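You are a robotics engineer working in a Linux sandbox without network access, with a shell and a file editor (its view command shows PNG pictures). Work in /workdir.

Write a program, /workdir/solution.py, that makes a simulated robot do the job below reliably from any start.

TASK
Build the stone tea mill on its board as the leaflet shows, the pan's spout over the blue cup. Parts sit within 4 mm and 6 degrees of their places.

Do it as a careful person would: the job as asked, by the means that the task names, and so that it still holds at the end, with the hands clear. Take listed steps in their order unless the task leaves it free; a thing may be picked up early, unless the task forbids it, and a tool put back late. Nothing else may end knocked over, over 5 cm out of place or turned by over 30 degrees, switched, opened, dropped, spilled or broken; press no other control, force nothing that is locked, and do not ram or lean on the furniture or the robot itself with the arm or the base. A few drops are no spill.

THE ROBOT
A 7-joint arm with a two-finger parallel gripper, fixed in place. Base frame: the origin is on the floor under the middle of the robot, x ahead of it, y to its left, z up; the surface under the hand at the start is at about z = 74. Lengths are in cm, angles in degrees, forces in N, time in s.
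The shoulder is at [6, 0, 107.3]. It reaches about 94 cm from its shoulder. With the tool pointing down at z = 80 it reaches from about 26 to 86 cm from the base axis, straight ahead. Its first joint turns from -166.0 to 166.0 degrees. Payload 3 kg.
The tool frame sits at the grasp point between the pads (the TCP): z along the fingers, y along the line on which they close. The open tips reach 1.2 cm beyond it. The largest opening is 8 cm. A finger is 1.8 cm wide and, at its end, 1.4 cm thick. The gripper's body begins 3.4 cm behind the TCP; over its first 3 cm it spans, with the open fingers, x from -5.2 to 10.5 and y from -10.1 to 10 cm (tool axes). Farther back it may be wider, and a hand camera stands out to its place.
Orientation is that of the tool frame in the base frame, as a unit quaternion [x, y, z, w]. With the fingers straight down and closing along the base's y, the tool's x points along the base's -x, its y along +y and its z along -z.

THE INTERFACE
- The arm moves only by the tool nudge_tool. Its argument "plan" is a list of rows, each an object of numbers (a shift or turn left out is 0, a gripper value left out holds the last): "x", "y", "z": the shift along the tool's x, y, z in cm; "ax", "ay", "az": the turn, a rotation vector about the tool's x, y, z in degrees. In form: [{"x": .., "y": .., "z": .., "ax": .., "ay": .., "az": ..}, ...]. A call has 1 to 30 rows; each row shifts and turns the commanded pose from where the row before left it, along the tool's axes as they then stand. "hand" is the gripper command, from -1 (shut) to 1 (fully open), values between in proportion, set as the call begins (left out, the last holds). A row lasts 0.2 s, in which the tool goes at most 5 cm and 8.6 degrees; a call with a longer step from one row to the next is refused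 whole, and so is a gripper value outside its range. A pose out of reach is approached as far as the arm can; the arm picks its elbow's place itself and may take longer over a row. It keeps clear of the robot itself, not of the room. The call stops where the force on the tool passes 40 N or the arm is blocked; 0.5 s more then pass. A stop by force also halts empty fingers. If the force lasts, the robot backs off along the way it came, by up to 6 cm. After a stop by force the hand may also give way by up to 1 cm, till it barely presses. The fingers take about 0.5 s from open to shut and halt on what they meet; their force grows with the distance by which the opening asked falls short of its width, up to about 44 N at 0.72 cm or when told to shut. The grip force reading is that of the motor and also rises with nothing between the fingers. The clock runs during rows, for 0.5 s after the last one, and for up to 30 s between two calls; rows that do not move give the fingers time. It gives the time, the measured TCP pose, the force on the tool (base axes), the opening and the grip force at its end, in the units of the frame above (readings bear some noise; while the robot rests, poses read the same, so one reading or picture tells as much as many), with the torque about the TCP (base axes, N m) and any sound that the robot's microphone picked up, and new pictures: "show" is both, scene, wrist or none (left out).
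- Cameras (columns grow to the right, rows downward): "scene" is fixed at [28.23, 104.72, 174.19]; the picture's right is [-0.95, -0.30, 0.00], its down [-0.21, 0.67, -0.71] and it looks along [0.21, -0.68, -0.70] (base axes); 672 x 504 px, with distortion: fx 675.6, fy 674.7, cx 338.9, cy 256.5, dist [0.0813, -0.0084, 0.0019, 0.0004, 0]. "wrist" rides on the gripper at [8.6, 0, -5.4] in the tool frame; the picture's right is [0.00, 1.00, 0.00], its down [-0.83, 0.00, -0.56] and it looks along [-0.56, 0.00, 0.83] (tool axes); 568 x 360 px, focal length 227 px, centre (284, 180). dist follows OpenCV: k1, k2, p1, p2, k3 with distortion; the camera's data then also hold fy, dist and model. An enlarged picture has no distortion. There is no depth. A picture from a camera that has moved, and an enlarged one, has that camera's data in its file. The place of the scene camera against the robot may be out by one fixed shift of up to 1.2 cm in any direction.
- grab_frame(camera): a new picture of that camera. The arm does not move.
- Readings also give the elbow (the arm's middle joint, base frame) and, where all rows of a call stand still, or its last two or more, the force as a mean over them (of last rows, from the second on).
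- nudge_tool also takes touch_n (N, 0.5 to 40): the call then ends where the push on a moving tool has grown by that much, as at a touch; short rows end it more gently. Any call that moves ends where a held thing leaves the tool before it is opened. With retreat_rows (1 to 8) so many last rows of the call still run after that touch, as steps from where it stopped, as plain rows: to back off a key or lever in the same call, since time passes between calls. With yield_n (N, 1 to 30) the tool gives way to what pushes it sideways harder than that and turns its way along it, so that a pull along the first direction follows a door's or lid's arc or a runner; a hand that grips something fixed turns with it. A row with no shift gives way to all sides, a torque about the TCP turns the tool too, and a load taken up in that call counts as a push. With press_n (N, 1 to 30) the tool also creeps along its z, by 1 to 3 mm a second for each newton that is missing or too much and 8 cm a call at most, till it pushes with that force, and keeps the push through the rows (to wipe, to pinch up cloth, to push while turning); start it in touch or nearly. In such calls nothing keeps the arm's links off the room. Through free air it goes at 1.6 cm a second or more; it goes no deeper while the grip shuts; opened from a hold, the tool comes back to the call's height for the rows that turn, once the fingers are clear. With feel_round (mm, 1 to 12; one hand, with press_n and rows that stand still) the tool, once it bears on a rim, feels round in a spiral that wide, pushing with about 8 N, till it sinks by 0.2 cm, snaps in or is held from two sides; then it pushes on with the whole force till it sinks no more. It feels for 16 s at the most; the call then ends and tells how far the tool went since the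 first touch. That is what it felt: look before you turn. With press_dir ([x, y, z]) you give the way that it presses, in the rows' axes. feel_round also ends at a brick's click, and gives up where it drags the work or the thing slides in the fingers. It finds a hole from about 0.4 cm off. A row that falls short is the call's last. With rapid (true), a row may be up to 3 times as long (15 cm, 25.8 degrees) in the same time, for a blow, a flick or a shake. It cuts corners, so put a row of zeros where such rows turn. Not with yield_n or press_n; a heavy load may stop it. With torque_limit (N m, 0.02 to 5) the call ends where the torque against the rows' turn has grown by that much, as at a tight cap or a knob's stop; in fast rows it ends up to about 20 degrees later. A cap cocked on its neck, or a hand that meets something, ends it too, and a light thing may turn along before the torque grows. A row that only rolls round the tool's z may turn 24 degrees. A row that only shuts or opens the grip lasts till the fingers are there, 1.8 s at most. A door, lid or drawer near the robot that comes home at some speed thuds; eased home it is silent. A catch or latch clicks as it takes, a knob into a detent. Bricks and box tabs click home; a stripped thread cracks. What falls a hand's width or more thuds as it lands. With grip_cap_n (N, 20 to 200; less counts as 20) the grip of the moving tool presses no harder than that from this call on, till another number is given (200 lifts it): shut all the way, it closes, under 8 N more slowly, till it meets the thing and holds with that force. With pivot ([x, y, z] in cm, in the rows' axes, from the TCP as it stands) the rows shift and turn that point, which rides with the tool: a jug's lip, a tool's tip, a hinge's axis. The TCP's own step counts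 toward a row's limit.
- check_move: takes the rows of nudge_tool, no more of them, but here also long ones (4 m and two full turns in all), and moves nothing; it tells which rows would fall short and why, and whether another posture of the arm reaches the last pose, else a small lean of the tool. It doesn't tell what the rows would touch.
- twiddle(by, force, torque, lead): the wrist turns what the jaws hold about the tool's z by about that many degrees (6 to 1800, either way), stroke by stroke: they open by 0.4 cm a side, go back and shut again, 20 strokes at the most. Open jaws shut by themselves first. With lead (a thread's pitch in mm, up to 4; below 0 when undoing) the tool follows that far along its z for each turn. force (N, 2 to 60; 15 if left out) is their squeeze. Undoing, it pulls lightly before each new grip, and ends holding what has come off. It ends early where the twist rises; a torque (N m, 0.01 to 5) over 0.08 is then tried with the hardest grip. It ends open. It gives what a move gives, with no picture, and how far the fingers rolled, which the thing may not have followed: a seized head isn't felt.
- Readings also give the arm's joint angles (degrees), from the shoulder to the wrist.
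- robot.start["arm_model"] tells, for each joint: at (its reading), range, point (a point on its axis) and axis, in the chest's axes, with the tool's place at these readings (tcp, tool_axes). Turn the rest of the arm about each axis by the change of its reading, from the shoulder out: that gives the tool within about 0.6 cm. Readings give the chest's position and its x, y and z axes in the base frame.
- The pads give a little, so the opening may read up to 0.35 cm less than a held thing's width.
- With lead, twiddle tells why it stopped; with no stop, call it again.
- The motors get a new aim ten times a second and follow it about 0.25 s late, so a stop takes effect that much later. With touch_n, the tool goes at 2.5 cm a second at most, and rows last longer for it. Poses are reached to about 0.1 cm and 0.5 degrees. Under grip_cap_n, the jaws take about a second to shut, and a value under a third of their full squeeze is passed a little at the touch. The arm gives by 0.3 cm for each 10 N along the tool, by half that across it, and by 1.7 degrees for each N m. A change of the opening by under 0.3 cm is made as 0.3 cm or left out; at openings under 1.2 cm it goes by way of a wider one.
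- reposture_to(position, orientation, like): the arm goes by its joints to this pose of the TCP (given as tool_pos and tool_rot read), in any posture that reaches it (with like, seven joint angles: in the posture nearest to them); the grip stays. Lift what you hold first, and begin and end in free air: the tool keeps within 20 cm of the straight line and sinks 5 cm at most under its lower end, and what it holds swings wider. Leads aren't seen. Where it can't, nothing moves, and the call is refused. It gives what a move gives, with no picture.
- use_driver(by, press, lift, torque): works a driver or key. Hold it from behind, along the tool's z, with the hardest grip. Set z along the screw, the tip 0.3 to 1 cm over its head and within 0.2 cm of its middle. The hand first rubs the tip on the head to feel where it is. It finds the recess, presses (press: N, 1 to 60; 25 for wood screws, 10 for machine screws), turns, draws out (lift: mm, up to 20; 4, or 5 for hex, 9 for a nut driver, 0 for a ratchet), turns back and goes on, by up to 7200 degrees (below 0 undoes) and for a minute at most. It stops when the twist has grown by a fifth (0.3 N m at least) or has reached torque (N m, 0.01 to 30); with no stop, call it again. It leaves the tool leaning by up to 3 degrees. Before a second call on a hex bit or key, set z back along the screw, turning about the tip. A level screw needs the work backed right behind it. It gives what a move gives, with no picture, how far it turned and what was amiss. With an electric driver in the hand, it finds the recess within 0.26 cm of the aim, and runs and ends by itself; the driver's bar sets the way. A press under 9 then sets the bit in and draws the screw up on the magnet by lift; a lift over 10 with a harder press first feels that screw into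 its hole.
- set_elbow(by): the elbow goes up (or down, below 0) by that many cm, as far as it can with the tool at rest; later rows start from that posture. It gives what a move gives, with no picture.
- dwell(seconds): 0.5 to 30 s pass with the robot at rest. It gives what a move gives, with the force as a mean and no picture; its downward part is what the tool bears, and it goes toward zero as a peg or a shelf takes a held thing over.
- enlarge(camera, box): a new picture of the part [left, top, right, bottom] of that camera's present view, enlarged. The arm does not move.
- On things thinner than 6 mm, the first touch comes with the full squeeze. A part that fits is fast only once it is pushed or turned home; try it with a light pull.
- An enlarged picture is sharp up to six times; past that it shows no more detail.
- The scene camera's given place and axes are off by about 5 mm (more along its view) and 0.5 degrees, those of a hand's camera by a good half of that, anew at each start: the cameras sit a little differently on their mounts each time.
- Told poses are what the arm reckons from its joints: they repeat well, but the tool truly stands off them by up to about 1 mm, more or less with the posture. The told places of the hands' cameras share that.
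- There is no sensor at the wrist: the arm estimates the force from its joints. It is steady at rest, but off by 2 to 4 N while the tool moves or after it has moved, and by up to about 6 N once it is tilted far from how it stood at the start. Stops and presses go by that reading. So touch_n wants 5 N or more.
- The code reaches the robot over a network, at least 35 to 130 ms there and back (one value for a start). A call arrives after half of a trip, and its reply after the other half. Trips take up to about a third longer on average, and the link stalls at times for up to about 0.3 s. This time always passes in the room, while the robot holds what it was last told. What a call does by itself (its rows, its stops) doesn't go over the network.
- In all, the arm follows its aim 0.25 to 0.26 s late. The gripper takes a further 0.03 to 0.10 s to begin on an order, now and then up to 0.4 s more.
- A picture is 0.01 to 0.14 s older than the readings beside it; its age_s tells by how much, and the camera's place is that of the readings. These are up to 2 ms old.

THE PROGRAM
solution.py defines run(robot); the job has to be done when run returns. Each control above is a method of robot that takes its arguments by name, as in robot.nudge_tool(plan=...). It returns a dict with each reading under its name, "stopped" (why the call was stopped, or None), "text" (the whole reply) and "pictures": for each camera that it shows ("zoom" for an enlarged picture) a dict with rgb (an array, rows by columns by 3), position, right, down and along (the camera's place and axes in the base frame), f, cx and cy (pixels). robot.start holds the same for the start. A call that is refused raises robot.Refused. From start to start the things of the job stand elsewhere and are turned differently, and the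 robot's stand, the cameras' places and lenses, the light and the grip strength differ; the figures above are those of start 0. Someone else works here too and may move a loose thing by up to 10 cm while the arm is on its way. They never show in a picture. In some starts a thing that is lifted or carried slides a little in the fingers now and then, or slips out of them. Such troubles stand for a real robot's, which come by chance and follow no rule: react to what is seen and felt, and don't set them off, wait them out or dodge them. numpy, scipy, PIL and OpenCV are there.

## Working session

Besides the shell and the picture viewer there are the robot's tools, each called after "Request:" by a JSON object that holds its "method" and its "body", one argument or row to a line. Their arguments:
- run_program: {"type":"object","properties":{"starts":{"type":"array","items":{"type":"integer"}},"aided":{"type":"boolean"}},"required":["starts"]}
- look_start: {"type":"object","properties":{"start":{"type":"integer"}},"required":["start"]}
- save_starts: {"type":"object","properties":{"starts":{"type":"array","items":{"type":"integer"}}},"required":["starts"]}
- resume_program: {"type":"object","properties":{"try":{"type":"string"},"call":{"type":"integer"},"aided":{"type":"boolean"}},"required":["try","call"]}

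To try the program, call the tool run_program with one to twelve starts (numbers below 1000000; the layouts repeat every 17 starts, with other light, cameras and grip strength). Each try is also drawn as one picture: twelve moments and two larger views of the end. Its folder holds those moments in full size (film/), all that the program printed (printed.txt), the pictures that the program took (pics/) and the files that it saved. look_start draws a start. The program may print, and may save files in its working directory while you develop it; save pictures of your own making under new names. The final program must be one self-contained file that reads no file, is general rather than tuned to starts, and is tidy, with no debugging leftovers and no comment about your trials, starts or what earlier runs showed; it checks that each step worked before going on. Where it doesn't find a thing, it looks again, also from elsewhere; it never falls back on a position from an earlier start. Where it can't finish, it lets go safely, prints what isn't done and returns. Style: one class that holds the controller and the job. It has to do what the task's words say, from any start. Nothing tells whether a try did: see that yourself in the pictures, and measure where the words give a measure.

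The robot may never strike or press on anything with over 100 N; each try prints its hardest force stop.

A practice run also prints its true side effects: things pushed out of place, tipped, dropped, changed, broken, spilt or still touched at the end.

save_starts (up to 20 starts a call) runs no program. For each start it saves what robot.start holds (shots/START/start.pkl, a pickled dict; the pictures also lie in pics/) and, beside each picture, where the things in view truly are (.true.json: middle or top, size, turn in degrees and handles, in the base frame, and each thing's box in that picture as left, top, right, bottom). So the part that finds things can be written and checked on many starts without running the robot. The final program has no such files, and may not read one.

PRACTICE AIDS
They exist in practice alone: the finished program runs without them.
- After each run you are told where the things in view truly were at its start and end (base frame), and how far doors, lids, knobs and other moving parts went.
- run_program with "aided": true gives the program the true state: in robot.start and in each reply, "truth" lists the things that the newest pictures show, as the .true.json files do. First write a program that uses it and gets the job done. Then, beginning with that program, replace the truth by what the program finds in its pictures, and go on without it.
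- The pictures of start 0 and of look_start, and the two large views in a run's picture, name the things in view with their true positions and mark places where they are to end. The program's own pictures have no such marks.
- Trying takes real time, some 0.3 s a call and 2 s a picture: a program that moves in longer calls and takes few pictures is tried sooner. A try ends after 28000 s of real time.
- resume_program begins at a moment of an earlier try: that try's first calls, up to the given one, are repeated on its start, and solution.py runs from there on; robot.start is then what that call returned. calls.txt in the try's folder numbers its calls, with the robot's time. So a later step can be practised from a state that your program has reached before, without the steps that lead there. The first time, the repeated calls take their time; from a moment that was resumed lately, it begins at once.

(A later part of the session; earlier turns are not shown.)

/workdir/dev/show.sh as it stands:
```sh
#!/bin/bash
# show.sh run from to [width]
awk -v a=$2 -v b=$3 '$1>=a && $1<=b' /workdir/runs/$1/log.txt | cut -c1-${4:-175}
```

Request:
{"method": "resume_program", "body": {
  "try": "025_start29",
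  "call": 873,
  "aided": true
}}

```text
start 29: the program ran to its end; ended at 1733 s after 494 calls; force stops 0; side effects: none; picture: runs/027_start29/film.png
truly, at the start (base frame, cm): mill leg middle [37.6, 51.8, 78.3], turned 155.0 degrees; mill leg middle [33.5, 46.8, 78.3], turned 62.0 degrees; mill leg middle [28.9, 44.8, 78.3], turned 166.0 degrees; mill leg middle [39.4, 28.8, 78.3], turned 29.0 degrees; powder cup middle [-6.3, 55.8, 76.5], turned -20.0 degrees; mill seat middle [25.4, 57.2, 75.8], turned -107.0 degrees; copper pan middle [6.8, 67.2, 75.1], turned 68.0 degrees; runner stone middle [52.8, 32.1, 76.1], turned -37.0 degrees; crank arm middle [33.1, 33.6, 74.6], turned 111.0 degrees; crank handle middle [39.9, 39.4, 76.8], turned 8.0 degrees; hopper middle [44.1, 23.4, 75.8], turned -56.0 degrees; mill brush middle [40.9, 7.8, 79.7], turned -42.0 degrees; mill board middle [16.4, 43.7, 75.2], turned -45.0 degrees; peg rack middle [33.5, 14.5, 75.0], turned -42.0 degrees; leaflet middle [45.8, 65.1, 87.3], turned -46.0 degrees
truly, at the end (base frame, cm): mill leg middle [12.5, 53.5, 79.4], turned -78.0 degrees; mill leg middle [6.8, 47.9, 79.4], turned 169.0 degrees; mill leg middle [18.1, 47.9, 79.4], turned -140.0 degrees; mill leg middle [12.5, 42.2, 79.4], turned 10.0 degrees; powder cup middle [20.0, 40.2, 77.4], turned 141.0 degrees; mill seat middle [12.5, 47.9, 84.2], turned -45.0 degrees; copper pan middle [13.6, 47.0, 84.9], turned -45.0 degrees; bed stone middle [12.6, 48.0, 87.0], turned -18.0 degrees; runner stone middle [12.6, 48.1, 89.5], turned -136.0 degrees; crank arm middle [8.5, 44.2, 89.3], turned -136.0 degrees; crank handle middle [7.1, 42.7, 91.4], turned 162.0 degrees; hopper middle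 [12.6, 48.2, 92.2], turned 150.0 degrees; mill brush middle [26.5, 39.7, 80.0], turned 111.0 degrees; mill board middle [16.5, 43.8, 75.2], turned -45.0 degrees; leaflet middle [45.8, 65.1, 87.3], turned -46.0 degrees
[905] brush: no grip is within reach
[931] brush: no grip is within reach
[1109] crank arm: it does not go in
[1212] crank handle: it slipped out of the fingers
[1263] crank handle: no grip is within reach
[1365] The tea mill is built.
```

```bash
cd /workdir && dev/show.sh 027_start29 905 1130 165 | grep -v fit0 | grep -vE "fit (BOARD|LEAF|RACK|PAN|CUP|LEG|SEAT|BED)|q 0\.[012]" | head -110
```

```text
905     search BRUSH q 0.75 merit 0.55 [37.35 17.42 74.97] yaw -116 lean 87 | vs truth [-0.05  0.02 -0.03] tilt 87 2s
905     fit BRUSH q 0.65 n 1096 moved 0.01/0.5 lean 86.7 | vs truth [-0.05  0.03 -0.03] tilt 87
905    fit BRUSH q 0.63 n 1796 moved 0.02/0.5 lean 86.4 | vs truth [-0.05  0.04 -0.03] tilt 87
905    mounted 12 lost []
905  work_on brush t=1122
905   grasp brush t=1122
905  PRINT brush: no grip is within reach
905  set_down t=1122
905  review [37.35 17.44 74.97] t=1122
925   fit BRUSH q 0.62 n 1798 moved 0.04/0.2 lean 86.6 | vs truth [-0.06  0.06  0.  ] tilt 87
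925   mounted 12 lost []
925  work_on brush t=1142
925   grasp brush t=1142
925    rake brush t=1142
926     nudge 1 {'hand': -1.0, 'grip_cap_n': 200} pos [43.25 16.33 94.21] F [ 1.4 -1.6  0.6] w 0.0 33.9 
929     nudge 15 {'touch_n': 5} pos [32.33 18.89 77.31] F [1.8 1.8 0. ] w 0.0 34.1 stopped in row 15: the force on the tool changed by as much 
930     nudge 10 {'touch_n': 15} pos [34.97 21.06 77.43] F [ 0.9  3.2 -0.3] w 0.0 33.7 stopped in row 9: the force on the tool changed by as much a
931  PRINT brush: no grip is within reach
931  set_down t=1160
931  review [37.34 17.46 75.  ] t=1160
937   check_move row 5, 6, 7 (row 5: the arm would meet the robot's body; short by 1.6 cm and 6.0 degrees; another po
938   check_move row 9, 10 (row 9: the arm would meet the robot's body; short by 0.6 cm and 5.0 degrees; another post
939   check_move row 4, 5, 6 (row 4: the arm would meet the robot's body; short by 3.2 cm and 2.0 degrees; another po
944   check_move row 1, 2, 3, 4, 5, 6 (row 1: the arm would meet the robot's body; short by 1.0 cm and 1.0 degrees; a
945   check_move row 1, 2, 3, 4, 5, 6, 7 (row 1: the arm would meet the robot's body; short by 0.7 cm and 2.0 degrees
946   check_move row 1, 2, 3, 4, 5, 6, 7 (row 1: the arm would meet the robot's body; short by 0.7 cm and 0.0 degrees
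958   find_tumbled brush [37.34 17.46 77.21] t=1184
958    search BRUSH q 0.65 merit 0.47 [38.79 19.17 74.94] yaw 0 lean 87 | vs truth [-0.11  0.07  0.04] tilt 87 4s
958    fit BRUSH q 0.63 n 1682 moved 0.00/8.3 lean 86.6 | vs truth [-0.11  0.06  0.04] tilt 87
970    search BRUSH q 0.78 merit 0.59 [38.78 19.18 74.94] yaw -129 lean 87 | vs truth [-0.12  0.08  0.04] tilt 87 2s
970    fit BRUSH q 0.68 n 1078 moved 0.00/1.7 lean 86.8 | vs truth [-0.11  0.08  0.03] tilt 87
970   fit BRUSH q 0.63 n 1705 moved 0.02/0.3 lean 86.6 | vs truth [-0.11  0.06  0.04] tilt 87
970   mounted 12 lost []
970  work_on brush t=1202
970   withdraw t=1202
973    joints [34.8, -15.0, 0.5, 135.3, 0.0, 59.5, -0.1]
973   grasp brush t=1216
975    nudge 1 {'hand': -0.05, 'grip_cap_n': 200} pos [ 43.51  26.57 106.99] F [ 0.2  0.8 -1.9] w 3.81 0.0 
978    fit BRUSH q 0.56 n 188 moved 0.01/0.4 lean 87.0 | vs truth [-0.11  0.05  0.05] tilt 87
979    nudge 3 {'touch_n': 8} pos [37.33 20.6  78.53] F [ 1.2 -0.1 -1.2] w 3.81 0.0 
980    nudge 6 {'touch_n': 8} pos [37.22 20.6  75.75] F [ 0.8  1.3 -0.7] w 3.81 0.0 
981    fit BRUSH q 0.51 n 168 moved 0.09/0.4 lean 87.4 | vs truth [-0.04 -0.01  0.05] tilt 87
982    nudge 1 {'hand': -1.0, 'grip_cap_n': 200} pos [37.21 20.59 75.75] F [ 0.8  1.3 -0.8] w 1.57 44.2 
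982    hold (0, 0, 7.3) polar [ 34.  37.  76. -77.   5. -17.] j1 -97
984   fit BRUSH q 0.57 n 170 moved 0.01/0.1 lean 87.5 | vs truth [ 0.07 -0.04 -0.01] tilt 87
984   insert brush t=1229
987    fit BRUSH q 0.61 n 169 moved 0.10/0.2 lean 0.0 | vs truth [-0.12  0.02  0.03] tilt 0
991    fit BRUSH q 0.50 n 168 moved 0.01/0.1 lean 0.1 | vs truth [-0.12  0.04  0.08] tilt 0
991    fit BRUSH q 0.50 n 170 moved 0.67/0.4 lean 0.4 | vs truth [-0.14  0.04 -0.05] tilt 0
991    fit BRUSH q 0.35 n 176 moved 0.99/4.0 lean 4.1 | vs truth [-0.16  0.05 -0.61] tilt 0
991    fit BRUSH q 0.47 n 170 moved 0.02/14.7 lean 0.4 | vs truth [-0.11  0.04  0.07] tilt 0
992    nudge 4 {'touch_n': 6} pos [27.16 39.49 84.  ] F [ 1.8  1.3 -0.9] w 1.57 44.0 
993    nudge 9 {'touch_n': 6} pos [27.04 39.51 82.28] F [1.4 0.7 0.8] w 1.57 44.2 stopped in row 9: the force on the tool changed by as much a
994   nudge 1 {'hand': -0.05, 'grip_cap_n': 200} pos [27.04 39.51 82.28] F [1.6 0.8 0.4] w 3.75 0.0 
996   fit BRUSH q 0.44 n 97 moved 0.17/1.7 lean 1.6 | vs truth [-0.1   0.11 -0.  ] tilt 0
996  INJECT crank turned -8
996  grasp crank handle t=1245
998   nudge 1 {'hand': -0.15, 'grip_cap_n': 200} pos [27.03 39.44 88.67] F [ 0.2  1.2 -1.5] w 3.35 0.0 
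1001   fit HANDLE q 0.71 n 90 moved 0.14/0.1 lean 2.4 | vs truth [-0.1   0.08  0.02] tilt 2
1002   nudge 4 {'touch_n': 8} pos [ 6.86 42.4  96.24] F [ 1.4  0.6 -2.2] w 3.35 0.1 
1003   nudge 8 {'touch_n': 8} pos [ 7.06 42.55 92.33] F [ 1.5 -0.4  1.1] w 3.35 0.0 
1004   fit HANDLE q 0.73 n 88 moved 0.03/0.3 lean 2.2 | vs truth [-0.09  0.1   0.02] tilt 2
1005   nudge 1 {'hand': -1.0, 'grip_cap_n': 200} pos [ 7.04 42.55 92.34] F [ 1.5 -0.2  1.3] w 1.86 44.3 
1005   hold (0, 0, 3.8) polar [ 89.  43.  92. -18.  -1.  -2.] j1 -46
1006  nudge 20 {'touch_n': 12} pos [ 6.27 43.31 92.36] F [ 1.5 -1.2 -0.6] w 1.86 44.2 
1007  nudge 1 {'hand': -0.15, 'grip_cap_n': 200} pos [ 6.27 43.31 92.36] F [ 0.6 -0.4 -0.4] w 3.35 0.2 
1009  fit HANDLE q 0.72 n 91 moved 0.15/0.6 lean 2.4 | vs truth [-0.05  0.02  0.01] tilt 2
1009  check t=1264
1009   review [14.14 45.85 74.  ] t=1264
1029    fit BRUSH q 0.61 n 1381 moved 0.32/0.8 lean 0.2 | vs truth [-0.12  0.14  0.05] tilt 0
1029    fit HOPPER q 0.67 n 3104 moved 0.18/0.2 lean 0.2 | vs truth [-0.1   0.06 -0.04] tilt 0
1029    fit HANDLE q 0.62 n 734 moved 0.13/1.9 lean 2.4 | vs truth [-0.03  0.04  0.05] tilt 2
1029    fit CRANK q 0.51 n 588 moved 0.70/8.2 lean 3.0 | vs truth [-0.07  0.05  0.01] yaw 0.0 tilt 2
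1029    fit RUNNER q 0.58 n 964 moved 0.19/5.6 lean 0.4 | vs truth [-0.13  0.07 -0.  ] yaw 1.0 tilt 0
1029    mounted 11 lost []
1029  work_on crank arm t=1281
1029   withdraw t=1281
1032    joints [73.9, -14.9, 1.9, 135.2, 0.4, 59.6, -0.3]
1032   grasp crank handle t=1293
1034    nudge 1 {'hand': -0.15, 'grip_cap_n': 200} pos [ 17.27  44.59 106.97] F [ 1.   0.8 -1.3] w 3.35 0.1 
1037    fit HANDLE q 0.73 n 91 moved 0.03/0.3 lean 2.6 | vs truth [-0.02  0.01  0.04] tilt 2
1038    nudge 4 {'touch_n': 8} pos [ 6.11 43.08 96.27] F [0.9 0.9 0.3] w 3.35 0.0 
1039    nudge 8 {'touch_n': 8} pos [ 6.24 43.21 92.45] F [ 1.   0.9 -1.3] w 3.35 0.1 
1040    fit HANDLE q 0.72 n 89 moved 0.06/0.4 lean 2.3 | vs truth [ 0.    0.03 -0.01] tilt 2
1041    nudge 1 {'hand': -1.0, 'grip_cap_n': 200} pos [ 6.24 43.2  92.44] F [ 0.9  0.8 -1.2] w 1.84 44.2 
1041    hold (0, 0, 3.8) polar [ 90.  43.  92. -27.  -1.  -2.] j1 76
1043   fit HANDLE q 0.65 n 104 moved 0.02/0.3 lean 2.1 | vs truth [-0.1   0.12 -0.02] tilt 2
1043   set_down t=1304
1046    fit HANDLE q 0.70 n 103 moved 0.01/0.0 lean 0.3 | vs truth [-0.06  0.11  0.02] tilt 0
1047    nudge 9 {'touch_n': 6} pos [41.38 40.3  77.82] F [ 0.9 -0.1 -0.8] w 1.84 44.3 stopped in row 9: the force on the tool changed by as much a
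1048    nudge 1 {'hand': -0.15, 'grip_cap_n': 200} pos [41.38 40.29 77.81] F [ 0.9 -0.3 -1. ] w 3.43 0.1 
1050    fit HANDLE q 0.73 n 101 moved 0.04/0.3 lean 0.3 | vs truth [-0.06  0.01  0.  ] tilt 0
1050  work_on crank arm t=1316
1050   grasp crank arm t=1316
1052    nudge 1 {'hand': -0.1, 'grip_cap_n': 200} pos [41.37 40.31 83.08] F [ 0.3  1.  -1. ] w 3.43 0.1 
1055    fit CRANK q 0.73 n 71 moved 0.08/0.1 lean 3.1 | vs truth [-0.12  0.02 -0.04] yaw 0.1 tilt 2
1056    nudge 4 {'touch_n': 8} pos [ 6.18 43.1  91.7 ] F [-0.2  0.8  2.2] w 3.43 0.1 
1057    nudge 4 {'touch_n': 8} pos [ 6.29 43.19 90.09] F [2.5 1.2 0.2] w 3.43 0.1 
1058    fit CRANK q 0.79 n 63 moved 0.07/0.3 lean 3.3 | vs truth [-0.16 -0.02 -0.09] yaw 0.1 tilt 2
1059    nudge 1 {'hand': -1.0, 'grip_cap_n': 200} pos [ 6.27 43.21 90.11] F [2.6 1.4 0.9] w 2.16 44.4 
1059    hold (0, 0, 1.5) polar [ 90.  43.  90. 128.  -1.  13.] j1 71
1061   fit CRANK q 0.77 n 109 moved 0.05/0.5 lean 2.9 | vs truth [-0.05  0.02 -0.08] yaw -0.0 tilt 3
1061   insert crank arm t=1330
1064    fit CRANK q 0.67 n 109 moved 0.01/0.2 lean 0.1 | vs truth [-0.05  0.08 -0.12] yaw 0.3 tilt 1
1065    fit RUNNER q 0.42 n 98 moved 0.12/0.0 lean 0.0 | vs truth [-0.11  0.08  0.04] yaw 6.7 tilt 0
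1068    fit CRANK q 0.75 n 109 moved 0.01/0.5 lean 0.3 | vs truth [-0.04  0.01 -0.11] yaw -0.3 tilt 1
1069    nudge 4 {'touch_n': 6} pos [ 5.3  40.77 90.4 ] F [ 0.5  0.9 -0.8] w 2.16 43.7 
1070    nudge 10 {'touch_n': 6} pos [ 5.68 41.15 90.42] F [-2.5 -3.6  0.4] w 2.16 44.0 stopped in row 5: the force on the tool changed by as much a
1071    nudge 8 {'touch_n': 6} pos [ 6.49 42.05 90.44] F [-1.3 -2.3  0.7] w 2.16 43.7 stopped in row 7: the force on the tool changed by as much a
1072    nudge 3 {'touch_n': 6} pos [ 6.58 42.09 90.47] F [-2.6 -2.9  1.2] w 2.16 44.0 stopped in row 3: the force on the tool changed by as much a
```

```bash
cd /workdir && ls && wc -l src/*.py && cat mk.sh && ls dev runs | head -100
```

```text
__pycache__
dev
m.png
m2.png
mk.sh
mont.py
pics
runs
shots
solution.py
src
src_v1
src_v2
src_v3
start0
  209 src/a_geom.py
   39 src/b_hand.py
  175 src/c_things.py
  137 src/d_vision.py
  180 src/e_search.py
  160 src/f_room.py
  705 src/g_robot.py
 1605 total
#!/bin/bash
# mk.sh [final | state.pkl]
cd /workdir
if [ "$1" = final ]; then cat src/?_*.py > solution.py
else { cat src/?_*.py; echo; echo "RESUME = '${1:+/workdir/$1}'"; cat dev/wrap.py; [ -n "$2" ] && cat $2; } > solution.py; fi
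python -m py_compile solution.py && wc -l solution.py
dev:
base.py
collect_body.py
core.py
crop.py
ed.py
env.py
ev.py
inj_a.py
inj_b.py
inj_c.py
m1.py
m2.py
m3.py
meas.py
mount5.npy
mounts.pkl
pics.py
probe1.py
r_a.txt
r_b.txt
r_new.txt
r_old.txt
reg.py
show.sh
sum.sh
sv.py
sv_015_start1.pkl
sv_015_start2.pkl
sv_015_start3.pkl
sv_015_start4.pkl
sv_015_start5.pkl
sv_015_start6.pkl
sv_015_start7.pkl
sv_015_start8.pkl
sv_016_start11.pkl
sv_016_start14.pkl
sv_016_start15.pkl
sv_016_start16.pkl
sv_016_start3.pkl
sv_016_start5.pkl
sv_016_start8.pkl
sv_017_start1.pkl
sv_017_start11.pkl
sv_017_start14.pkl
sv_017_start16.pkl
sv_017_start3.pkl
sv_017_start4.pkl
sv_017_start6.pkl
sv_017_start7.pkl
sv_019_start3.pkl
sv_020_start0.pkl
sv_020_start14.pkl
sv_020_start16.pkl
sv_020_start2.pkl
sv_020_start4.pkl
sv_020_start5.pkl
sv_020_start8.pkl
sv_020_start9.pkl
sv_023_start26.pkl
sv_023_start27.pkl
sv_023_start29.pkl
sv_023_start30.pkl
sv_023_start31.pkl
sv_023_start32.pkl
t1.py
t10.py
t11.py
t12.py
t13.py
t14.out
t14.py
t15.py
t16.py
t17.py
t18.py
t19.py
t2.py
t20.py
t3.py
t4.py
t5.py
t6.py
t7.py
t8.py
t9.py
t9b.py
viz.py
wrap.py
x1.py
x2.py

runs:
009_start0
009_start1
010_start11
010_start12
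010_start14
010_start16
010_start2
```

```bash
cd /workdir && sed -n 1,520p src/g_robot.py
```

```text
# ---------------------------------------------------------------- the job

class TeaMillBuilder:
    """Controller and job.  A step that goes wrong raises RuntimeError and is tried anew."""

    def __init__(self, robot):
        self.robot = robot
        self.mount = MOUNT              # the camera's place on the tool
        self.bias = np.zeros(3)         # of the told tool place against the camera's
        self.colour = None              # of the table
        self.area = None                # the outline of the stretch of table that is in use
        self.poses = {}                 # of every thing that is known, by name
        self.lost = {}                  # the point where each missing thing was last
        self.mounted = []               # the parts that sit on the mill
        self.focus = None               # the point where the hand last worked
        self.held = None                # the part in the fingers,
        self.hold = None                # how it was taken
        self.grip = None                # and its pose in the tool's frame
        self.doubt = 0                  # how much choices vary, so that a failed one isn't repeated
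        self.wound = False              # whether the elbow has swung far out of its plane
        self.random = np.random.default_rng(0)
        self.read(robot.start)

    # ------------------------------------------------------------ what is known

    def thing(self, name):
        return SHAPES[name], self.poses[name]

    def others(self, *names):
        return [self.thing(name) for name in self.poses if name not in names]

    def middle(self, name):
        return apply(self.poses[name], SHAPES[name].middle)

    def home_of(self, name):
        return self.poses[PARTS[name].on] @ PARTS[name].home

    def inland(self, point):
        """How far a point is inside of the stretch of table that is in use."""
        return cv2.pointPolygonTest(self.area, (float(point[0]), float(point[1])), True)

    def update(self, name, pose):
        """Note a thing's pose; what is mounted goes along with the board."""
        if name == 'board':
            for part in self.mounted:
                self.poses[part] = pose @ inv(self.poses[name]) @ self.poses[part]
        if SHAPES[name].flips and lean_of(pose) > 130:
            pose = pose @ SHAPES[name].flips[0]
        if lean_of(pose) < 2.5 and abs(pose[2, 3] - TABLE) < 0.25:
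            pose = shift(*pose[:2, 3], TABLE) @ turn('z', yaw_of(pose))
        self.poses[name] = pose
        self.lost.pop(name, None)

    def lose(self, name):
        self.lost[name] = self.middle(name)
        del self.poses[name]
        if name == self.held:
            self.held = None

    def accept(self, name, leeway=1):
        """Count a part as mounted if it sits at home on all that it needs; tell whether it does."""
        part = PARTS[name]
        if name not in self.poses or set(part.needs) - {'board', *self.mounted}:
            return False
        pose, home = self.poses[name], self.home_of(name)
        if part.shape is RUNNER and self.crank_in_runner():
            home = shift(*home[:3, 3]) @ turn('z', yaw_of(pose))
        if not sits(part, pose, home, leeway):
            return False
        if part.shape is not CRANK and part.shape is not HANDLE:    # those two may sag
            yaw = yaw_of(pose if part.faces == 1 else self.poses['board'])
            self.poses[name] = shift(*pose[:2, 3], home[2, 3]) @ turn('z', yaw)
        self.mounted.append(name)
        return True

    def crank_in_runner(self):
        """Whether the crank sits in the runner, which then is turned as the crank is."""
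        if 'crank arm' not in self.poses:
            return False
        crank, runner = self.poses['crank arm'], self.poses['runner stone']
        runner = runner @ turn('z', yaw_of(inv(runner @ IN_SOCKET) @ crank))
        if not sits(PARTS['crank arm'], crank, runner @ IN_SOCKET):
            return False
        self.poses['runner stone'] = runner
        return True

    # ------------------------------------------------------------ moving

    def read(self, reply):
        rot = Rotation.from_quat(reply['tool_rot']).as_matrix()
        self.tool, self.opening = frame(rot, reply['tool_pos'] + self.bias), reply['grip_width']
        self.wound = abs(wrap(reply['joint angles'][0] - to_polar(self.tool)[0])) > 50
        if self.held:
            self.poses[self.held] = self.tool @ self.grip
            self.focus = self.middle(self.held)
            if 'left the tool' in str(reply['stopped']) or self.opening < 0.12:
                self.lose(self.held)
                raise RuntimeError('it slipped out of the fingers')
        return reply['stopped']

    def load(self):
        """Points of the fingers and of what they hold, in the tool's frame."""
        pts = hull(fingers(self.opening), 0.5)
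        if self.held:
            pts = np.vstack([pts, apply(self.grip, skin_of(SHAPES[self.held])[::11])])
        return pts

    def follow(self, poses, **options):
        """Lead the tool through some poses; tell why it stopped, if it did."""
        rows = rows_along([self.tool] + poses)
        for first in range(0, len(rows), 30):
            stopped = self.read(self.robot.nudge_tool(plan=rows[first:first + 30], **options))
            if stopped:
                return stopped
        return None

    def slide(self, goal, touch, step=0.5):
        """Go straight to a pose; tell whether a touch ended the move."""
        twist = to_twist(inv(self.tool) @ goal)
        count = int(max(np.linalg.norm(twist[:3]) / step, np.linalg.norm(twist[3:]) / 4)) + 1
        poses = [self.tool @ from_twist(twist * (i + 1) / count) for i in range(count)]
        return bool(self.follow(poses, touch_n=touch))

    def glide(self, goal):
        """Go gently to a pose close by."""
        if self.follow(paced([to_polar(self.tool), to_polar(goal)], 1)):
            raise RuntimeError('the hand was stopped')

    def set_fingers(self, opening, squeeze=200):
        self.follow([self.tool], hand=opening / 4 - 1, grip_cap_n=squeeze)

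    def route(self, goal):
        """Poses that lead to a goal, over or round everything.

        The empty hand goes high.  A part is carried slowly and low, over bare table
        and well inside of its edges.
        """
        start, end = to_polar(self.tool), to_polar(goal)
        far, load = np.linalg.norm((goal - self.tool)[:2, 3]) > 15, self.load()
        relief = np.maximum(make_relief(self.others(self.held)),
                            TABLE + (11 if far and not self.held else 2))

        def cost(place):
            pose = from_polar(place)
            rise = shortfall(relief, pose, load)[3]
            if not self.held:
                return 1 + 0.1 * max(rise, 0) + 50 * (not within_reach(shift(z=max(rise, 0)) @ pose))
            return (1 + 0.3 * (place[2] + rise - TABLE) + 1.5 * max(6 - self.inland(pose[:2, 3]), 0)
                    + 50 * (not within_reach(shift(z=rise) @ pose)))

        path = lane(start, end, cost) if far else np.linspace(start, end, 25)
        poses = [from_polar(place) for place in path]
        least = path[:, 2] + [shortfall(relief, pose, load)[3] for pose in poses]
        least[[0, -1]] = np.maximum(least, path[:, 2])[[0, -1]]
        if not self.held:
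            least = np.minimum(np.maximum.accumulate(least), np.maximum.accumulate(least[::-1])[::-1])
        way = np.cumsum([0] + [np.linalg.norm((b - a)[:2, 3]) + apart(a, b)[1] / 10
                               for a, b in zip(poses, poses[1:])])
        path[:, 2] = (least - np.abs(way - way[:, None])).max(1)
        step = 2 if self.held else 4
        return paced([start, path[0]], step) + paced(path, step) + paced([path[-1], end], 2)

    def can_follow(self, *stretches):
        """Whether the arm can follow some lists of poses, one after the other."""
        some = [pose for poses in stretches
                for pose in poses[::-(len(poses) * len(stretches) // 29 + 1)][::-1]]
        with suppress(self.robot.Refused):
            return not some or 'would fall short' not in self.robot.check_move(
                plan=rows_along([self.tool] + some[-30:]))
        return False

    def travel(self, goals, **options):
        """Go to the first of some poses that the arm can reach; give its index."""
        for index, goal in enumerate(goals[:16]):
            poses = self.route(goal)
            if self.can_follow(poses):
                stopped = self.follow(poses, **options)
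                if stopped or apart(self.tool, goal)[0] > 1:
                    raise RuntimeError(f'the arm did not arrive ({stopped})')
                return index
        if self.wound and not self.held and goals and self.withdraw():
            return self.travel(goals, **options)
        raise RuntimeError('out of reach')

    def withdraw(self):
        """Bring the hand up and in, and unwind the arm; tell whether it now is at ease."""
        bearing, _, height, *_ = to_polar(self.tool)
        ease = from_polar([bearing, 46, max(height, TABLE + 33), 0, 0, 0])
        poses = self.route(ease)
        if self.can_follow(poses):
            self.follow(poses)
        else:
            self.slide(frame(self.tool[:3, :3], ease[:3, 3]), 15)
        if self.wound and self.tool[2, 3] > TABLE + 22:
            with suppress(self.robot.Refused):
                self.read(self.robot.reposture_to(
                    position=ease[:3, 3].tolist(), like=[bearing, *EASY_JOINTS],
                    orientation=Rotation.from_matrix(ease[:3, :3]).as_quat().tolist()))
        return not self.wound

    # ------------------------------------------------------------ looking

    def snap(self, box=None):
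        """A view of the wrist camera, or of a part of its picture."""
        if box is None:
            picture = self.robot.grab_frame(camera='wrist')['pictures']['wrist']
        else:
            picture = self.robot.enlarge(camera='wrist', box=box)['pictures']['zoom']
        view = make_view(picture, self.mount, self.opening)
        self.bias += 0.3 * (view.tool - self.tool)[:3, 3]
        self.tool = view.tool
        return view

    def zoom(self, pts, border):
        """A view that is enlarged round some points."""
        pixels, depth = project(view_from(self.tool, self.mount, self.opening), pts)
        border = border * WRIST_F / np.median(depth)
        lo, hi = (pixels.min(0) - border).clip(0), np.minimum(pixels.max(0) + border, WRIST_SIZE)
        size = WRIST_SIZE * max(0.2, *(hi - lo) / WRIST_SIZE)
        if size[0] > 0.8 * WRIST_SIZE[0]:
            return self.snap()
        corner = np.clip((lo + hi - size) / 2, 0, WRIST_SIZE - size)
        return self.snap(np.r_[corner, corner + size].astype(int).tolist())

    def look(self, name):
        return self.zoom(apply(self.poses[name], skin_of(SHAPES[name])[::11]), 1.2)

    def view_point(self, point, swing, distance, slant):
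        """Bring the camera to a side of a point, counted from the robot's; tell whether it got there."""
        relief, load, poses = make_relief(self.others(self.held)), self.load(), []
        bearing = heading(SHOULDER - point) + swing
        place = apply(shift(*point) @ turn('z', bearing) @ turn('y', slant), (0, 0, distance))
        for pitch, yaw in product((0, -15, -30, 15), (0, 25, -25, 50, -50)):
            tool = (shift(*place) @ turn('z', bearing + 180 + yaw) @ turn('y', pitch) @ DOWN
                    @ shift(*-self.mount[:3, 3]))
            tool = shift(z=max(0, shortfall(relief, tool, load)[-1])) @ tool
            poses += [tool] * bool(within_reach(tool))
        with suppress(RuntimeError):
            return self.travel(poses) >= 0
        return False

    def circle(self, point, swings, distance, radius):
        """Views of what is within a radius of a point, from several sides."""
        return [view for swing in swings if self.view_point(point, swing, distance, 33)
                for view in (self.snap(), self.zoom(point[None], radius))]

    def refine(self, name, views, slack=None):
        """Fit a thing to some views; tell whether it is seen there, or None if it can't be."""
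        shape, pose = self.thing(name)
        if slack is None:
            slack = LEVEL if lean_of(pose) < 0.1 else FREE / 2
        close, wide = (fit(shape, pose, views, slack, self.others(name), reach=reach)
                       for reach in (0.2, 0.6))
        found = wide if wide.quality > close.quality + 0.02 else close
        if found.count < 40:
            return None
        if found.quality > SEEN:
            self.update(name, found.pose)
        return found.quality > SEEN or close.quality > 0.7 * SEEN and name in self.mounted

    def measure(self, name, slack=None):
        """Refine a thing's pose from where the camera is; tell how far it was off."""
        before = self.middle(name)
        if self.refine(name, [self.look(name)], slack) is False:
            raise RuntimeError(f'the {name} is not where it was')
        return np.linalg.norm(self.middle(name) - before)

    def measure_grip(self):
        """Measure how the held part sits in the fingers, where it may have slid or swung."""
        view, best = self.look(self.held), Record(quality=SEEN - 0.03, pose=None)
        for swing, slip in product((0, -15, 15, -30, 30, -50, 50, -75, 75), (0, 0.8, 1.6, 2.4)):
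            guess = shift(z=-slip) @ view.tool @ turn('y', swing) @ self.grip
            found = fit(SHAPES[self.held], guess, [view], np.array([0.5, 0.1, 0.5, 3, 6, 3]),
                        self.others(self.held), view.tool, reach=0.4)
            if found.count >= 30 and found.quality > best.quality + 0.03:
                best = found
            if best.quality > 0.55 - abs(swing) / 300:
                break
        if best.pose is None:
            raise RuntimeError('it is not in the fingers as it was')
        self.grip, self.poses[self.held] = inv(view.tool) @ best.pose, best.pose

    def find_upright(self, name, views, centre, reach):
        """Search some views for a thing that stands on the table; tell whether it was found."""
        shape = SHAPES[name]
        guesses = upright_guesses(shape, views, self.colour, centre, reach)
        slack = LEVEL * (1, 1, 10 if shape.round else 1, 1, 1, 1)
        for found in search(shape, guesses, views, self.colour, slack, self.others(name))[:1]:
            if found.merit > 0.17:
                self.update(name, found.pose)
                return True
        return False

    def sightings(self, name, views, centre, reach):
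        """Fits of a part that may stand or lie anyhow near a place, the likeliest first."""
        shape, others = SHAPES[name], self.others(name)
        upright = upright_guesses(shape, views, self.colour, centre, reach)
        tumbled = tumbled_guesses(shape, views, self.colour, centre, reach, others, self.random)
        fits = [found for guesses in (upright, tumbled)
                for found in search(shape, guesses, views, self.colour, 2 * FREE, others)[:6]]
        for found in sorted(fits, key=attrgetter('merit'), reverse=True):
            found = fit(shape, found.pose, views, FREE, others, reach=0.3)
            found.middle = apply(found.pose, shape.middle)
            if (found.quality > 0.75 * SEEN and self.inland(found.middle) > -15
                    and not floats(shape, found.pose, others)):
                yield found

    def find_tumbled(self, name, views, centre):
        """Search some views for a lost part, and make sure of it from close by."""
        tried, radius = [], SHAPES[name].radius
        for hint in self.sightings(name, views, centre, 22):
            if len(tried) < 3 and all(np.linalg.norm(hint.middle - old) > 4 for old in tried):
                tried.append(hint.middle)
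                self.poses[name] = hint.pose
                close = self.circle(hint.middle, (110, 0, -70), 17 + radius, 3 + radius)
                del self.poses[name]
                found = next(self.sightings(name, close, hint.middle, 4 + radius), None)
                if found and found.quality > SEEN + 0.05:
                    self.update(name, found.pose)
                    return

    def sweep(self, bearing):
        """Views from high above the table, along some arcs round the shoulder."""
        views = []
        for radius, swings in SWEEP:
            for swing in swings:
                with suppress(RuntimeError):
                    self.travel([from_polar([bearing + swing, radius, TABLE + 32, 0, 0, 0])])
                    views += [self.snap(box) for box in (None, [14, 0, 298, 180], [270, 0, 554, 180])]
        return views

    def survey(self):
        """Find the board, calibrate the camera on it and find everything else."""
        scene = self.robot.start['pictures']['scene']
        eye, along = np.array(scene['position']), np.array(scene['along'])
        centre = eye + along * (TABLE - eye[2]) / along[2]
        views = []
        for swing in (0, 35, -35):
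            views += self.sweep(heading(centre - SHOULDER) + swing)
            self.colour = table_colour(views)
            if self.find_upright('board', views, centre, 45 + abs(swing)):
                break
        else:
            raise RuntimeError('the board was not found')
        middle, behind = self.middle('board'), apply(self.poses['board'], (0, 30, 0))
        self.find_upright('leaflet', views, behind, 30)
        close = [self.snap() for swing in (-80, 0, 90) if self.view_point(middle, swing, 25, 30)]
        views += close
        self.mount, self.poses['board'] = calibrate(views, self.poses['board'])
        self.find_upright('leaflet', views, behind, 30)
        for name in SEARCH_ORDER:
            if not self.find_upright(name, views, middle, 65) and name in PARTS:
                self.lost[name] = middle
        self.area = cv2.convexHull(np.vstack([apply(pose, skin_of(shape))[:, :2]
                                              for shape, pose in self.others()]).astype(np.float32))

    def review(self, point):
        """Look at a place from all round, and bring what is known of the things there up to date."""
        top = make_relief(self.others())[cells(point[None])].max()
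        point = np.r_[point[:2], (TABLE + top) / 2 + 1]
        views = self.circle(point, (-120, -60, 0, 70, 140), 27, 10.5)
        if not views:
            self.withdraw()
            return
        sound, sought = set(), set()
        for _ in range(2):
            for name in [name for name in self.lost if name not in sought]:
                self.find_tumbled(name, views, point)
                sought.add(name)
            for name in ['board', 'rack', 'leaflet', *reversed(PARTS)]:
                if name in self.poses and name not in sound and (
                        np.linalg.norm(self.middle(name) - point) < 18 + SHAPES[name].radius):
                    self.revise(name, views, sound)
        before, self.mounted = self.mounted, []
        for name in PARTS:
            self.accept(name, 1.8 if name in before else 1)

    def revise(self, name, views, sound):
        """Fit a thing to the views of a review; add it to the sound ones if it is still there.

        A mounted part under one that is sound and in its place needs no more than its turn measured.
        """
        cover = COVERS.get(name)
        if name not in PARTS:
            if self.refine(name, views) is False:
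                self.find_upright(name, views, self.middle(name), 15)
        elif (cover in sound and cover in self.mounted and PARTS[cover].on in self.poses
              and sits(PARTS[cover], self.poses[cover], self.home_of(cover), 1.5, turned=False)):
            if SHAPES[name] is PAN:
                self.refine(name, views, LEVEL)
        elif self.refine(name, views, FREE / 2) is False:
            self.lose(name)
            return
        sound.add(name)

    def seek(self, name):
        """Look for a missing part in ever farther places."""
        lo, hi = self.area.min((0, 1)), self.area.max((0, 1))
        places = [np.r_[place, TABLE] for place in lattice(lo, hi, 22)
                  if self.inland(place) > -12 and np.linalg.norm(place - SHOULDER[:2]) < 78]
        last = self.lost[name]
        for place in [last] + sorted(places, key=lambda place: np.linalg.norm(place - last)):
            self.review(place)
            if name in self.poses:
                return True
        return False

    def find_socket(self):
        """Go round the runner till its socket shows; tell whether it did."""
        name = 'runner stone'
        for swing in (0, -80, 80, 160, -130, 40, -40, 120):
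            if self.view_point(self.middle(name), swing, 20, 45):
                view = self.look(name)
                if self.refine(name, [view]) is False:
                    raise RuntimeError(f'the {name} is not where it was')
                pose = face_socket(self.poses[name], view, self.others(name))
                if pose is not None:
                    self.poses[name] = pose
                    self.refine(name, [view])
                    return True
        return False

    # ------------------------------------------------------------ planning

    def homes(self, name, hold, grip, relief):
        """The ways in which a gripped part can go home, the best first."""
        home, options = self.home_of(name), []
        for turned in alike(PARTS[name]) if hold.fits else []:
            option = rate(relief, home @ turned @ grip, hold.load)
            option.turned = turned
            options.append(option)
        return cheapest(options)

    def plan(self, name, aside, without=None):
        """Grips with room both where a part is and where it goes, the best first.

        A part goes aside if that is asked for, or to be taken anew if no grip lets it go home.
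        """
        part, pose = PARTS[name], self.poses[name]
        relief, bare = make_relief(self.others(name, without)), make_relief([])
        picks, plans = [], []
        for rank, hold in enumerate(part.holds):
            for grip in grips_of(part, hold, pose):
                pick = rate(relief, pose @ grip, hold.load, hold.play)
                pick.cost += rank + self.doubt * self.random.random()
                pick.hold, pick.grip = hold, inv(pose) @ pick.tool
                picks.append(pick)
        for pick in cheapest(picks):
            if len(plans) > 20 and pick.cost > min(plan.cost for plan in plans):
                break
            pick.hover = clear_of(part.shape, pose, pick.tool)
            if shortfall(relief, pick.hover, pick.hold.load)[0] > 0:
                continue
            ends = [] if aside else self.homes(name, pick.hold, pick.grip, relief)[:1]
            for rest in rests_of(part, pick.hold, pick.grip):
                tool = rest.pose @ pick.grip
                end = rate(bare, shift(55) @ turn('z', -yaw_of(tool @ DOWN)) @ tool, pick.hold.load, 0.7)
                ends.append(Record(cost=rest.cost + end.cost, tool=None))
            plans += [Record(**{**vars(pick), 'cost': pick.cost + end.cost, 'end': end.tool})
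                      for end in cheapest(ends)[:2]]
        return cheapest(plans)

    def free_spots(self):
        """Poses of the tool that put the held part down in the open, the best first."""
        part, relief = PARTS[self.held], make_relief(self.others(self.held))
        room, radius, places, spots = room_in(relief, FLOOR), span_of(part.shape), [], []
        for place in lattice(self.area.min((0, 1)), self.area.max((0, 1)), 3):
            free = min(room[cells(place[None])][0] - radius, self.inland(place) - 1)
            cost = (0.08 * np.linalg.norm(place - self.tool[:2, 3]) - min(free, 9)
                    + (np.linalg.norm(place - SHOULDER[:2]) / 12 - 4.4) ** 2)
            places += [Record(cost=cost, at=place)] * int(free > 1)
        grip, first = inv(self.grip), part.holds[0]
        for place, rest in product(cheapest(places)[:10], rests_of(part, self.hold, grip)):
            for yaw in range(0, 360, 30):
                pose = shift(*place.at) @ turn('z', yaw) @ rest.pose
                spot = rate(relief, pose @ grip, self.hold.load, 0.8)
                spot.cost += place.cost + rest.cost + (1 + self.doubt) * self.random.random()
                if part.shape is CRANK:
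                    spot.cost += min(rate(relief, pose @ shift(*first.at) @ DOWN, first.load).cost, 20)
                spots.append(spot)
        return [spot.tool for spot in cheapest(spots)]

    def strokes(self, name):
        """Strokes by which the shut fingers rake a part towards the open, the best first."""
        pts, middle = apply(self.poses[name], skin_of(SHAPES[name])), self.middle(name)
        relief, whole = make_relief(self.others(name)), make_relief(self.others())
        room, heights = room_in(relief, pts[:, 2].min() + 0.7), height_map([self.thing(name)])
        load, strokes = hull(fingers(0), 0.25), []
        for bearing, rake in product(range(0, 360, 20), RAKES):
            way = 5 * turn('z', bearing)[:3, 0]
            free = min(room[cells(pts + way)].min(), self.inland(middle + way) + 3, 4)
            for point in self.random.choice(pts - 0.08 * way, 120 * (free > 0)):
                start = shift(*point) @ turn('z', bearing) @ rake
                rise = shortfall(whole, start, load)[0]
                bite = heights[cells(point + np.outer((0.1, 0.2, 0.3), way))].max() - point[2] - rise
                start, end = (shift(z=rise + 0.01) @ pose for pose in (start, shift(*way) @ start))
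                cost = (sum(rate(relief, pose, load).cost for pose in (start, end)) / 5 - 3 * free
                        - 15 * min(bite, 0.6) + 0.5 * np.linalg.norm(point - middle))
                strokes += [Record(cost=cost, start=start, way=way)] * int(bite > -0.5)
        return cheapest(strokes)

    def peeks(self, name, tool):
        """Tool poses near a given one from which a thing shows past the held part."""
        relief, load, options = make_relief(self.others(self.held)), self.load(), []
        for offset in product((0, 4, 8, -5), (0, -6, 6, -12, 12), (0, 6)):
            pose = shift(*apply(turn('z', yaw_of(tool @ DOWN)), offset)) @ tool
            pose = shift(z=max(0, shortfall(relief, pose, load)[3])) @ pose
            if within_reach(pose):
                things = self.others(name, self.held) + [(SHAPES[self.held], pose @ self.grip)]
                view = view_from(pose, self.mount, self.opening)
                count = len(edges_in_sight(view, *self.thing(name), things))
                options.append(Record(cost=-count / (20 + apart(pose, tool)[0]), tool=pose))
        return [option.tool for option in cheapest(options)]

    def in_the_way(self, name):
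        """The loose parts that lie on the board or on a part, with that part: the topmost first."""
        loose = [other for other in reversed(PARTS) if other in self.poses and other not in self.mounted]
        maps, pile = {other: height_map([self.thing(other)]) for other in ('board', *loose)}, [name]
        for _ in range(3):
            pile = [upper for upper in loose if upper in pile
```

```bash
cd /workdir && sed -n 520,705p src/g_robot.py
```

```text
            pile = [upper for upper in loose if upper in pile
                    or any(lies_on(maps[upper], maps[lower]) for lower in ('board', *pile))]
        return sorted(pile, key=lambda lower: any(lies_on(maps[upper], maps[lower])
                                                  for upper in pile if upper != PARTS[lower].on))

    # ------------------------------------------------------------ handling

    def rake(self, name):
        """Draw a part a little way towards the open."""
        strokes = self.strokes(name)
        self.set_fingers(0)
        stroke = strokes[self.travel([shift(z=3) @ stroke.start for stroke in strokes])]
        self.slide(shift(z=-0.6) @ stroke.start, 5, 0.25)
        self.slide(shift(*stroke.way) @ self.tool, 15)
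        self.glide(shift(z=3) @ self.tool)

    def grasp(self, name, plans):
        """Close the fingers on a part, by the first of some plans that the arm can follow."""
        for plan in plans[:40]:
            onward = [] if plan.end is None else paced(np.linspace(
                to_polar(plan.tool), to_polar(plan.end), 9), 4.5)
            if self.can_follow(self.route(shift(z=1.5) @ plan.hover), [plan.hover, plan.tool], onward):
                break
        else:
            if name not in self.mounted and self.doubt:
                self.rake(name)
            raise RuntimeError('no grip is within reach')
        self.set_fingers(plan.hold.gap)
        self.travel([shift(z=1.5) @ plan.hover])
        if self.measure(name) > 0.8:
            raise RuntimeError('it has moved')
        goal = self.poses[name] @ plan.grip
        if (self.slide(clear_of(*self.thing(name), goal), 8) or self.slide(goal, 8)
                or apart(self.tool, goal)[0] > 0.4):
            raise RuntimeError('the fingers did not get round it')
        if self.measure(name) > 0.4:
            raise RuntimeError('it has moved')
        self.set_fingers(0, PARTS[name].squeeze)
        if abs(self.opening - plan.hold.width) > 0.5:
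            self.set_fingers(plan.hold.gap)
            raise RuntimeError('the fingers missed it')
        self.held, self.hold, self.grip = name, plan.hold, inv(self.tool) @ self.poses[name]

    def lift(self):
        """Draw the held part off the table, or out of what it sticks in."""
        part, pose = PARTS[self.held], self.poses[self.held]
        way = way_out(pose)
        if part.on in self.poses and misfit(part, pose, self.home_of(self.held))[:2].max() < part.entry:
            way = -pose[:3, :3] @ part.way if part.shape is CRANK else way
        self.glide(shift(*3 * way) @ self.tool)
        self.measure_grip()

    def let_go(self):
        """Open the fingers, draw them off the part and see how it stands."""
        name, self.held = self.held, None
        self.update(name, self.poses[name])
        self.set_fingers(self.hold.gap)
        self.glide(shift(z=1.5) @ clear_of(*self.thing(name), self.tool))
        self.measure(name, FREE / 2)

    def set_down(self, **options):
        """Put the held part down in the open, as upright as the grip allows, or else where it is."""
        pose = None
        for _ in range(3):
            with suppress(RuntimeError):
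                if self.held and pose is None:
                    spots = self.free_spots()
                    chosen = self.travel([shift(z=2) @ spot for spot in spots], **options)
                    pose = spots[chosen] @ self.grip
                    self.measure_grip()
        if self.held:
            pose = resting(*self.thing(self.held)) if pose is None else pose
            self.slide(shift(z=-0.3) @ pose @ inv(self.grip), 6, 0.25)
            self.let_go()

    def insert(self, name, turned):
        """Bring the held part over its seat, measure both, and push it home by touch."""
        part = PARTS[name]

        def tool_at(short, rise=0, aside=(0, 0, 0)):
            """The tool's pose with the part so far short of home, and so far over that."""
            return (shift(z=rise) @ self.home_of(name) @ shift(*(aside - short * part.way)) @ turned
                    @ inv(self.grip))

        for attempt in range(4):
            self.travel(self.peeks(part.on, tool_at(part.entry + 0.5, 1.5)))
            self.measure_grip()
            self.measure(part.on)
            self.travel([tool_at(part.entry + 0.5, 1.5)])
            self.measure_grip()
            aside = np.cross(part.way, self.random.normal(0, 0.07 * attempt, 3))
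            if not self.slide(tool_at(part.entry + 0.3, 0, aside), 6):
                for _ in range(3):
                    self.slide(tool_at(-part.past, 0, aside), 6, 0.25)
                    if misfit(part, self.poses[name] @ inv(turned), self.home_of(name))[0] < 0.25:
                        return
            self.slide(tool_at(part.entry + 0.5, 0, aside), 20)
        raise RuntimeError('it does not go in')

    def pick(self, name, aside):
        """Take a part, or a neighbour that leaves no room for that; tell whether it may go home."""
        self.focus = self.middle(name)
        if SHAPES[name] is RUNNER and not aside:
            aside = not self.find_socket()
        if self.wound:
            self.withdraw()
        plans = self.plan(name, aside)
        loose = [other for other in PARTS if other in self.poses and other not in (name, *self.mounted)]
        for other in sorted(loose, key=lambda other: np.linalg.norm(self.middle(other) - self.focus))[:4]:
            if not plans and self.plan(name, aside, other):
                plans = self.plan(other, True)
                if plans:
                    name, aside, self.focus = other, True, self.middle(other)
        self.grasp(name, plans)
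        self.lift()
        return not aside

    def work_on(self, name):
        """Mount a part, or do the next thing that leads to that."""
        pile = self.in_the_way(name)
        homes = (self.pick(pile[0], pile != [name])
                 and self.homes(name, self.hold, inv(self.grip), make_relief(self.others(name))))
        if not homes:
            self.set_down()
            return
        self.insert(name, homes[0].turned)
        self.let_go()
        if not self.accept(name):
            raise RuntimeError('it does not sit as it should')

    def check(self):
        """Look the whole mill over and turn the crank to the front; tell whether all is well."""
        self.focus = apply(self.poses['board'], (-3, 0, 0))
        self.review(self.focus)
        if len(self.mounted) < len(PARTS):
            return False
        askew = wrap(yaw_of(self.poses['crank arm']) - yaw_of(self.poses['board']) - 90)
        if abs(askew) < 2:
            return True
        self.grasp('crank handle', self.plan('crank handle', False))
        axis, start = shift(*self.poses['runner stone'][:3, 3]), self.tool
        swings = [axis @ turn('z', angle) @ inv(axis)
                  for angle in np.linspace(0, np.clip(-askew, -40, 40), 21)]
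        self.follow([swing @ start for swing in swings[1:]], touch_n=12)
        for name in ('runner stone', 'crank arm'):
            self.poses[name] = self.tool @ inv(start) @ self.poses[name]
        self.let_go()
        return False

    def assemble(self):
        """Mount the parts in their order, till all is checked or one of them defies every try."""
        tries = Counter()
        while True:
            name = next((name for name in PARTS if name not in self.mounted), 'the last check')
            self.doubt = 2 * tries[name]
            tries[name] += 1
            if tries[name] > 12 or name in self.lost and not self.seek(name):
                raise RuntimeError(f'gave up on {name}')
            try:
                if name not in PARTS:
                    if self.check():
                        return
                elif name not in self.mounted:
                    self.work_on(name)
            except RuntimeError as trouble:
                print(f'{name}: {trouble}')
                place = self.focus
                with suppress(RuntimeError):
                    self.set_down(touch_n=12)
                self.review(place)

    def build(self):
        try:
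            self.survey()
            self.assemble()
            print('The tea mill is built.')
        except (RuntimeError, self.robot.Refused) as trouble:
            missing = ', '.join(name for name in PARTS if name not in self.mounted)
            print(f'Not done: {trouble}. Not mounted: {missing or "nothing"}.')
        for step in (self.set_down, self.withdraw):
            with suppress(RuntimeError, self.robot.Refused):
                step()


def run(robot):
    TeaMillBuilder(robot).build()
```

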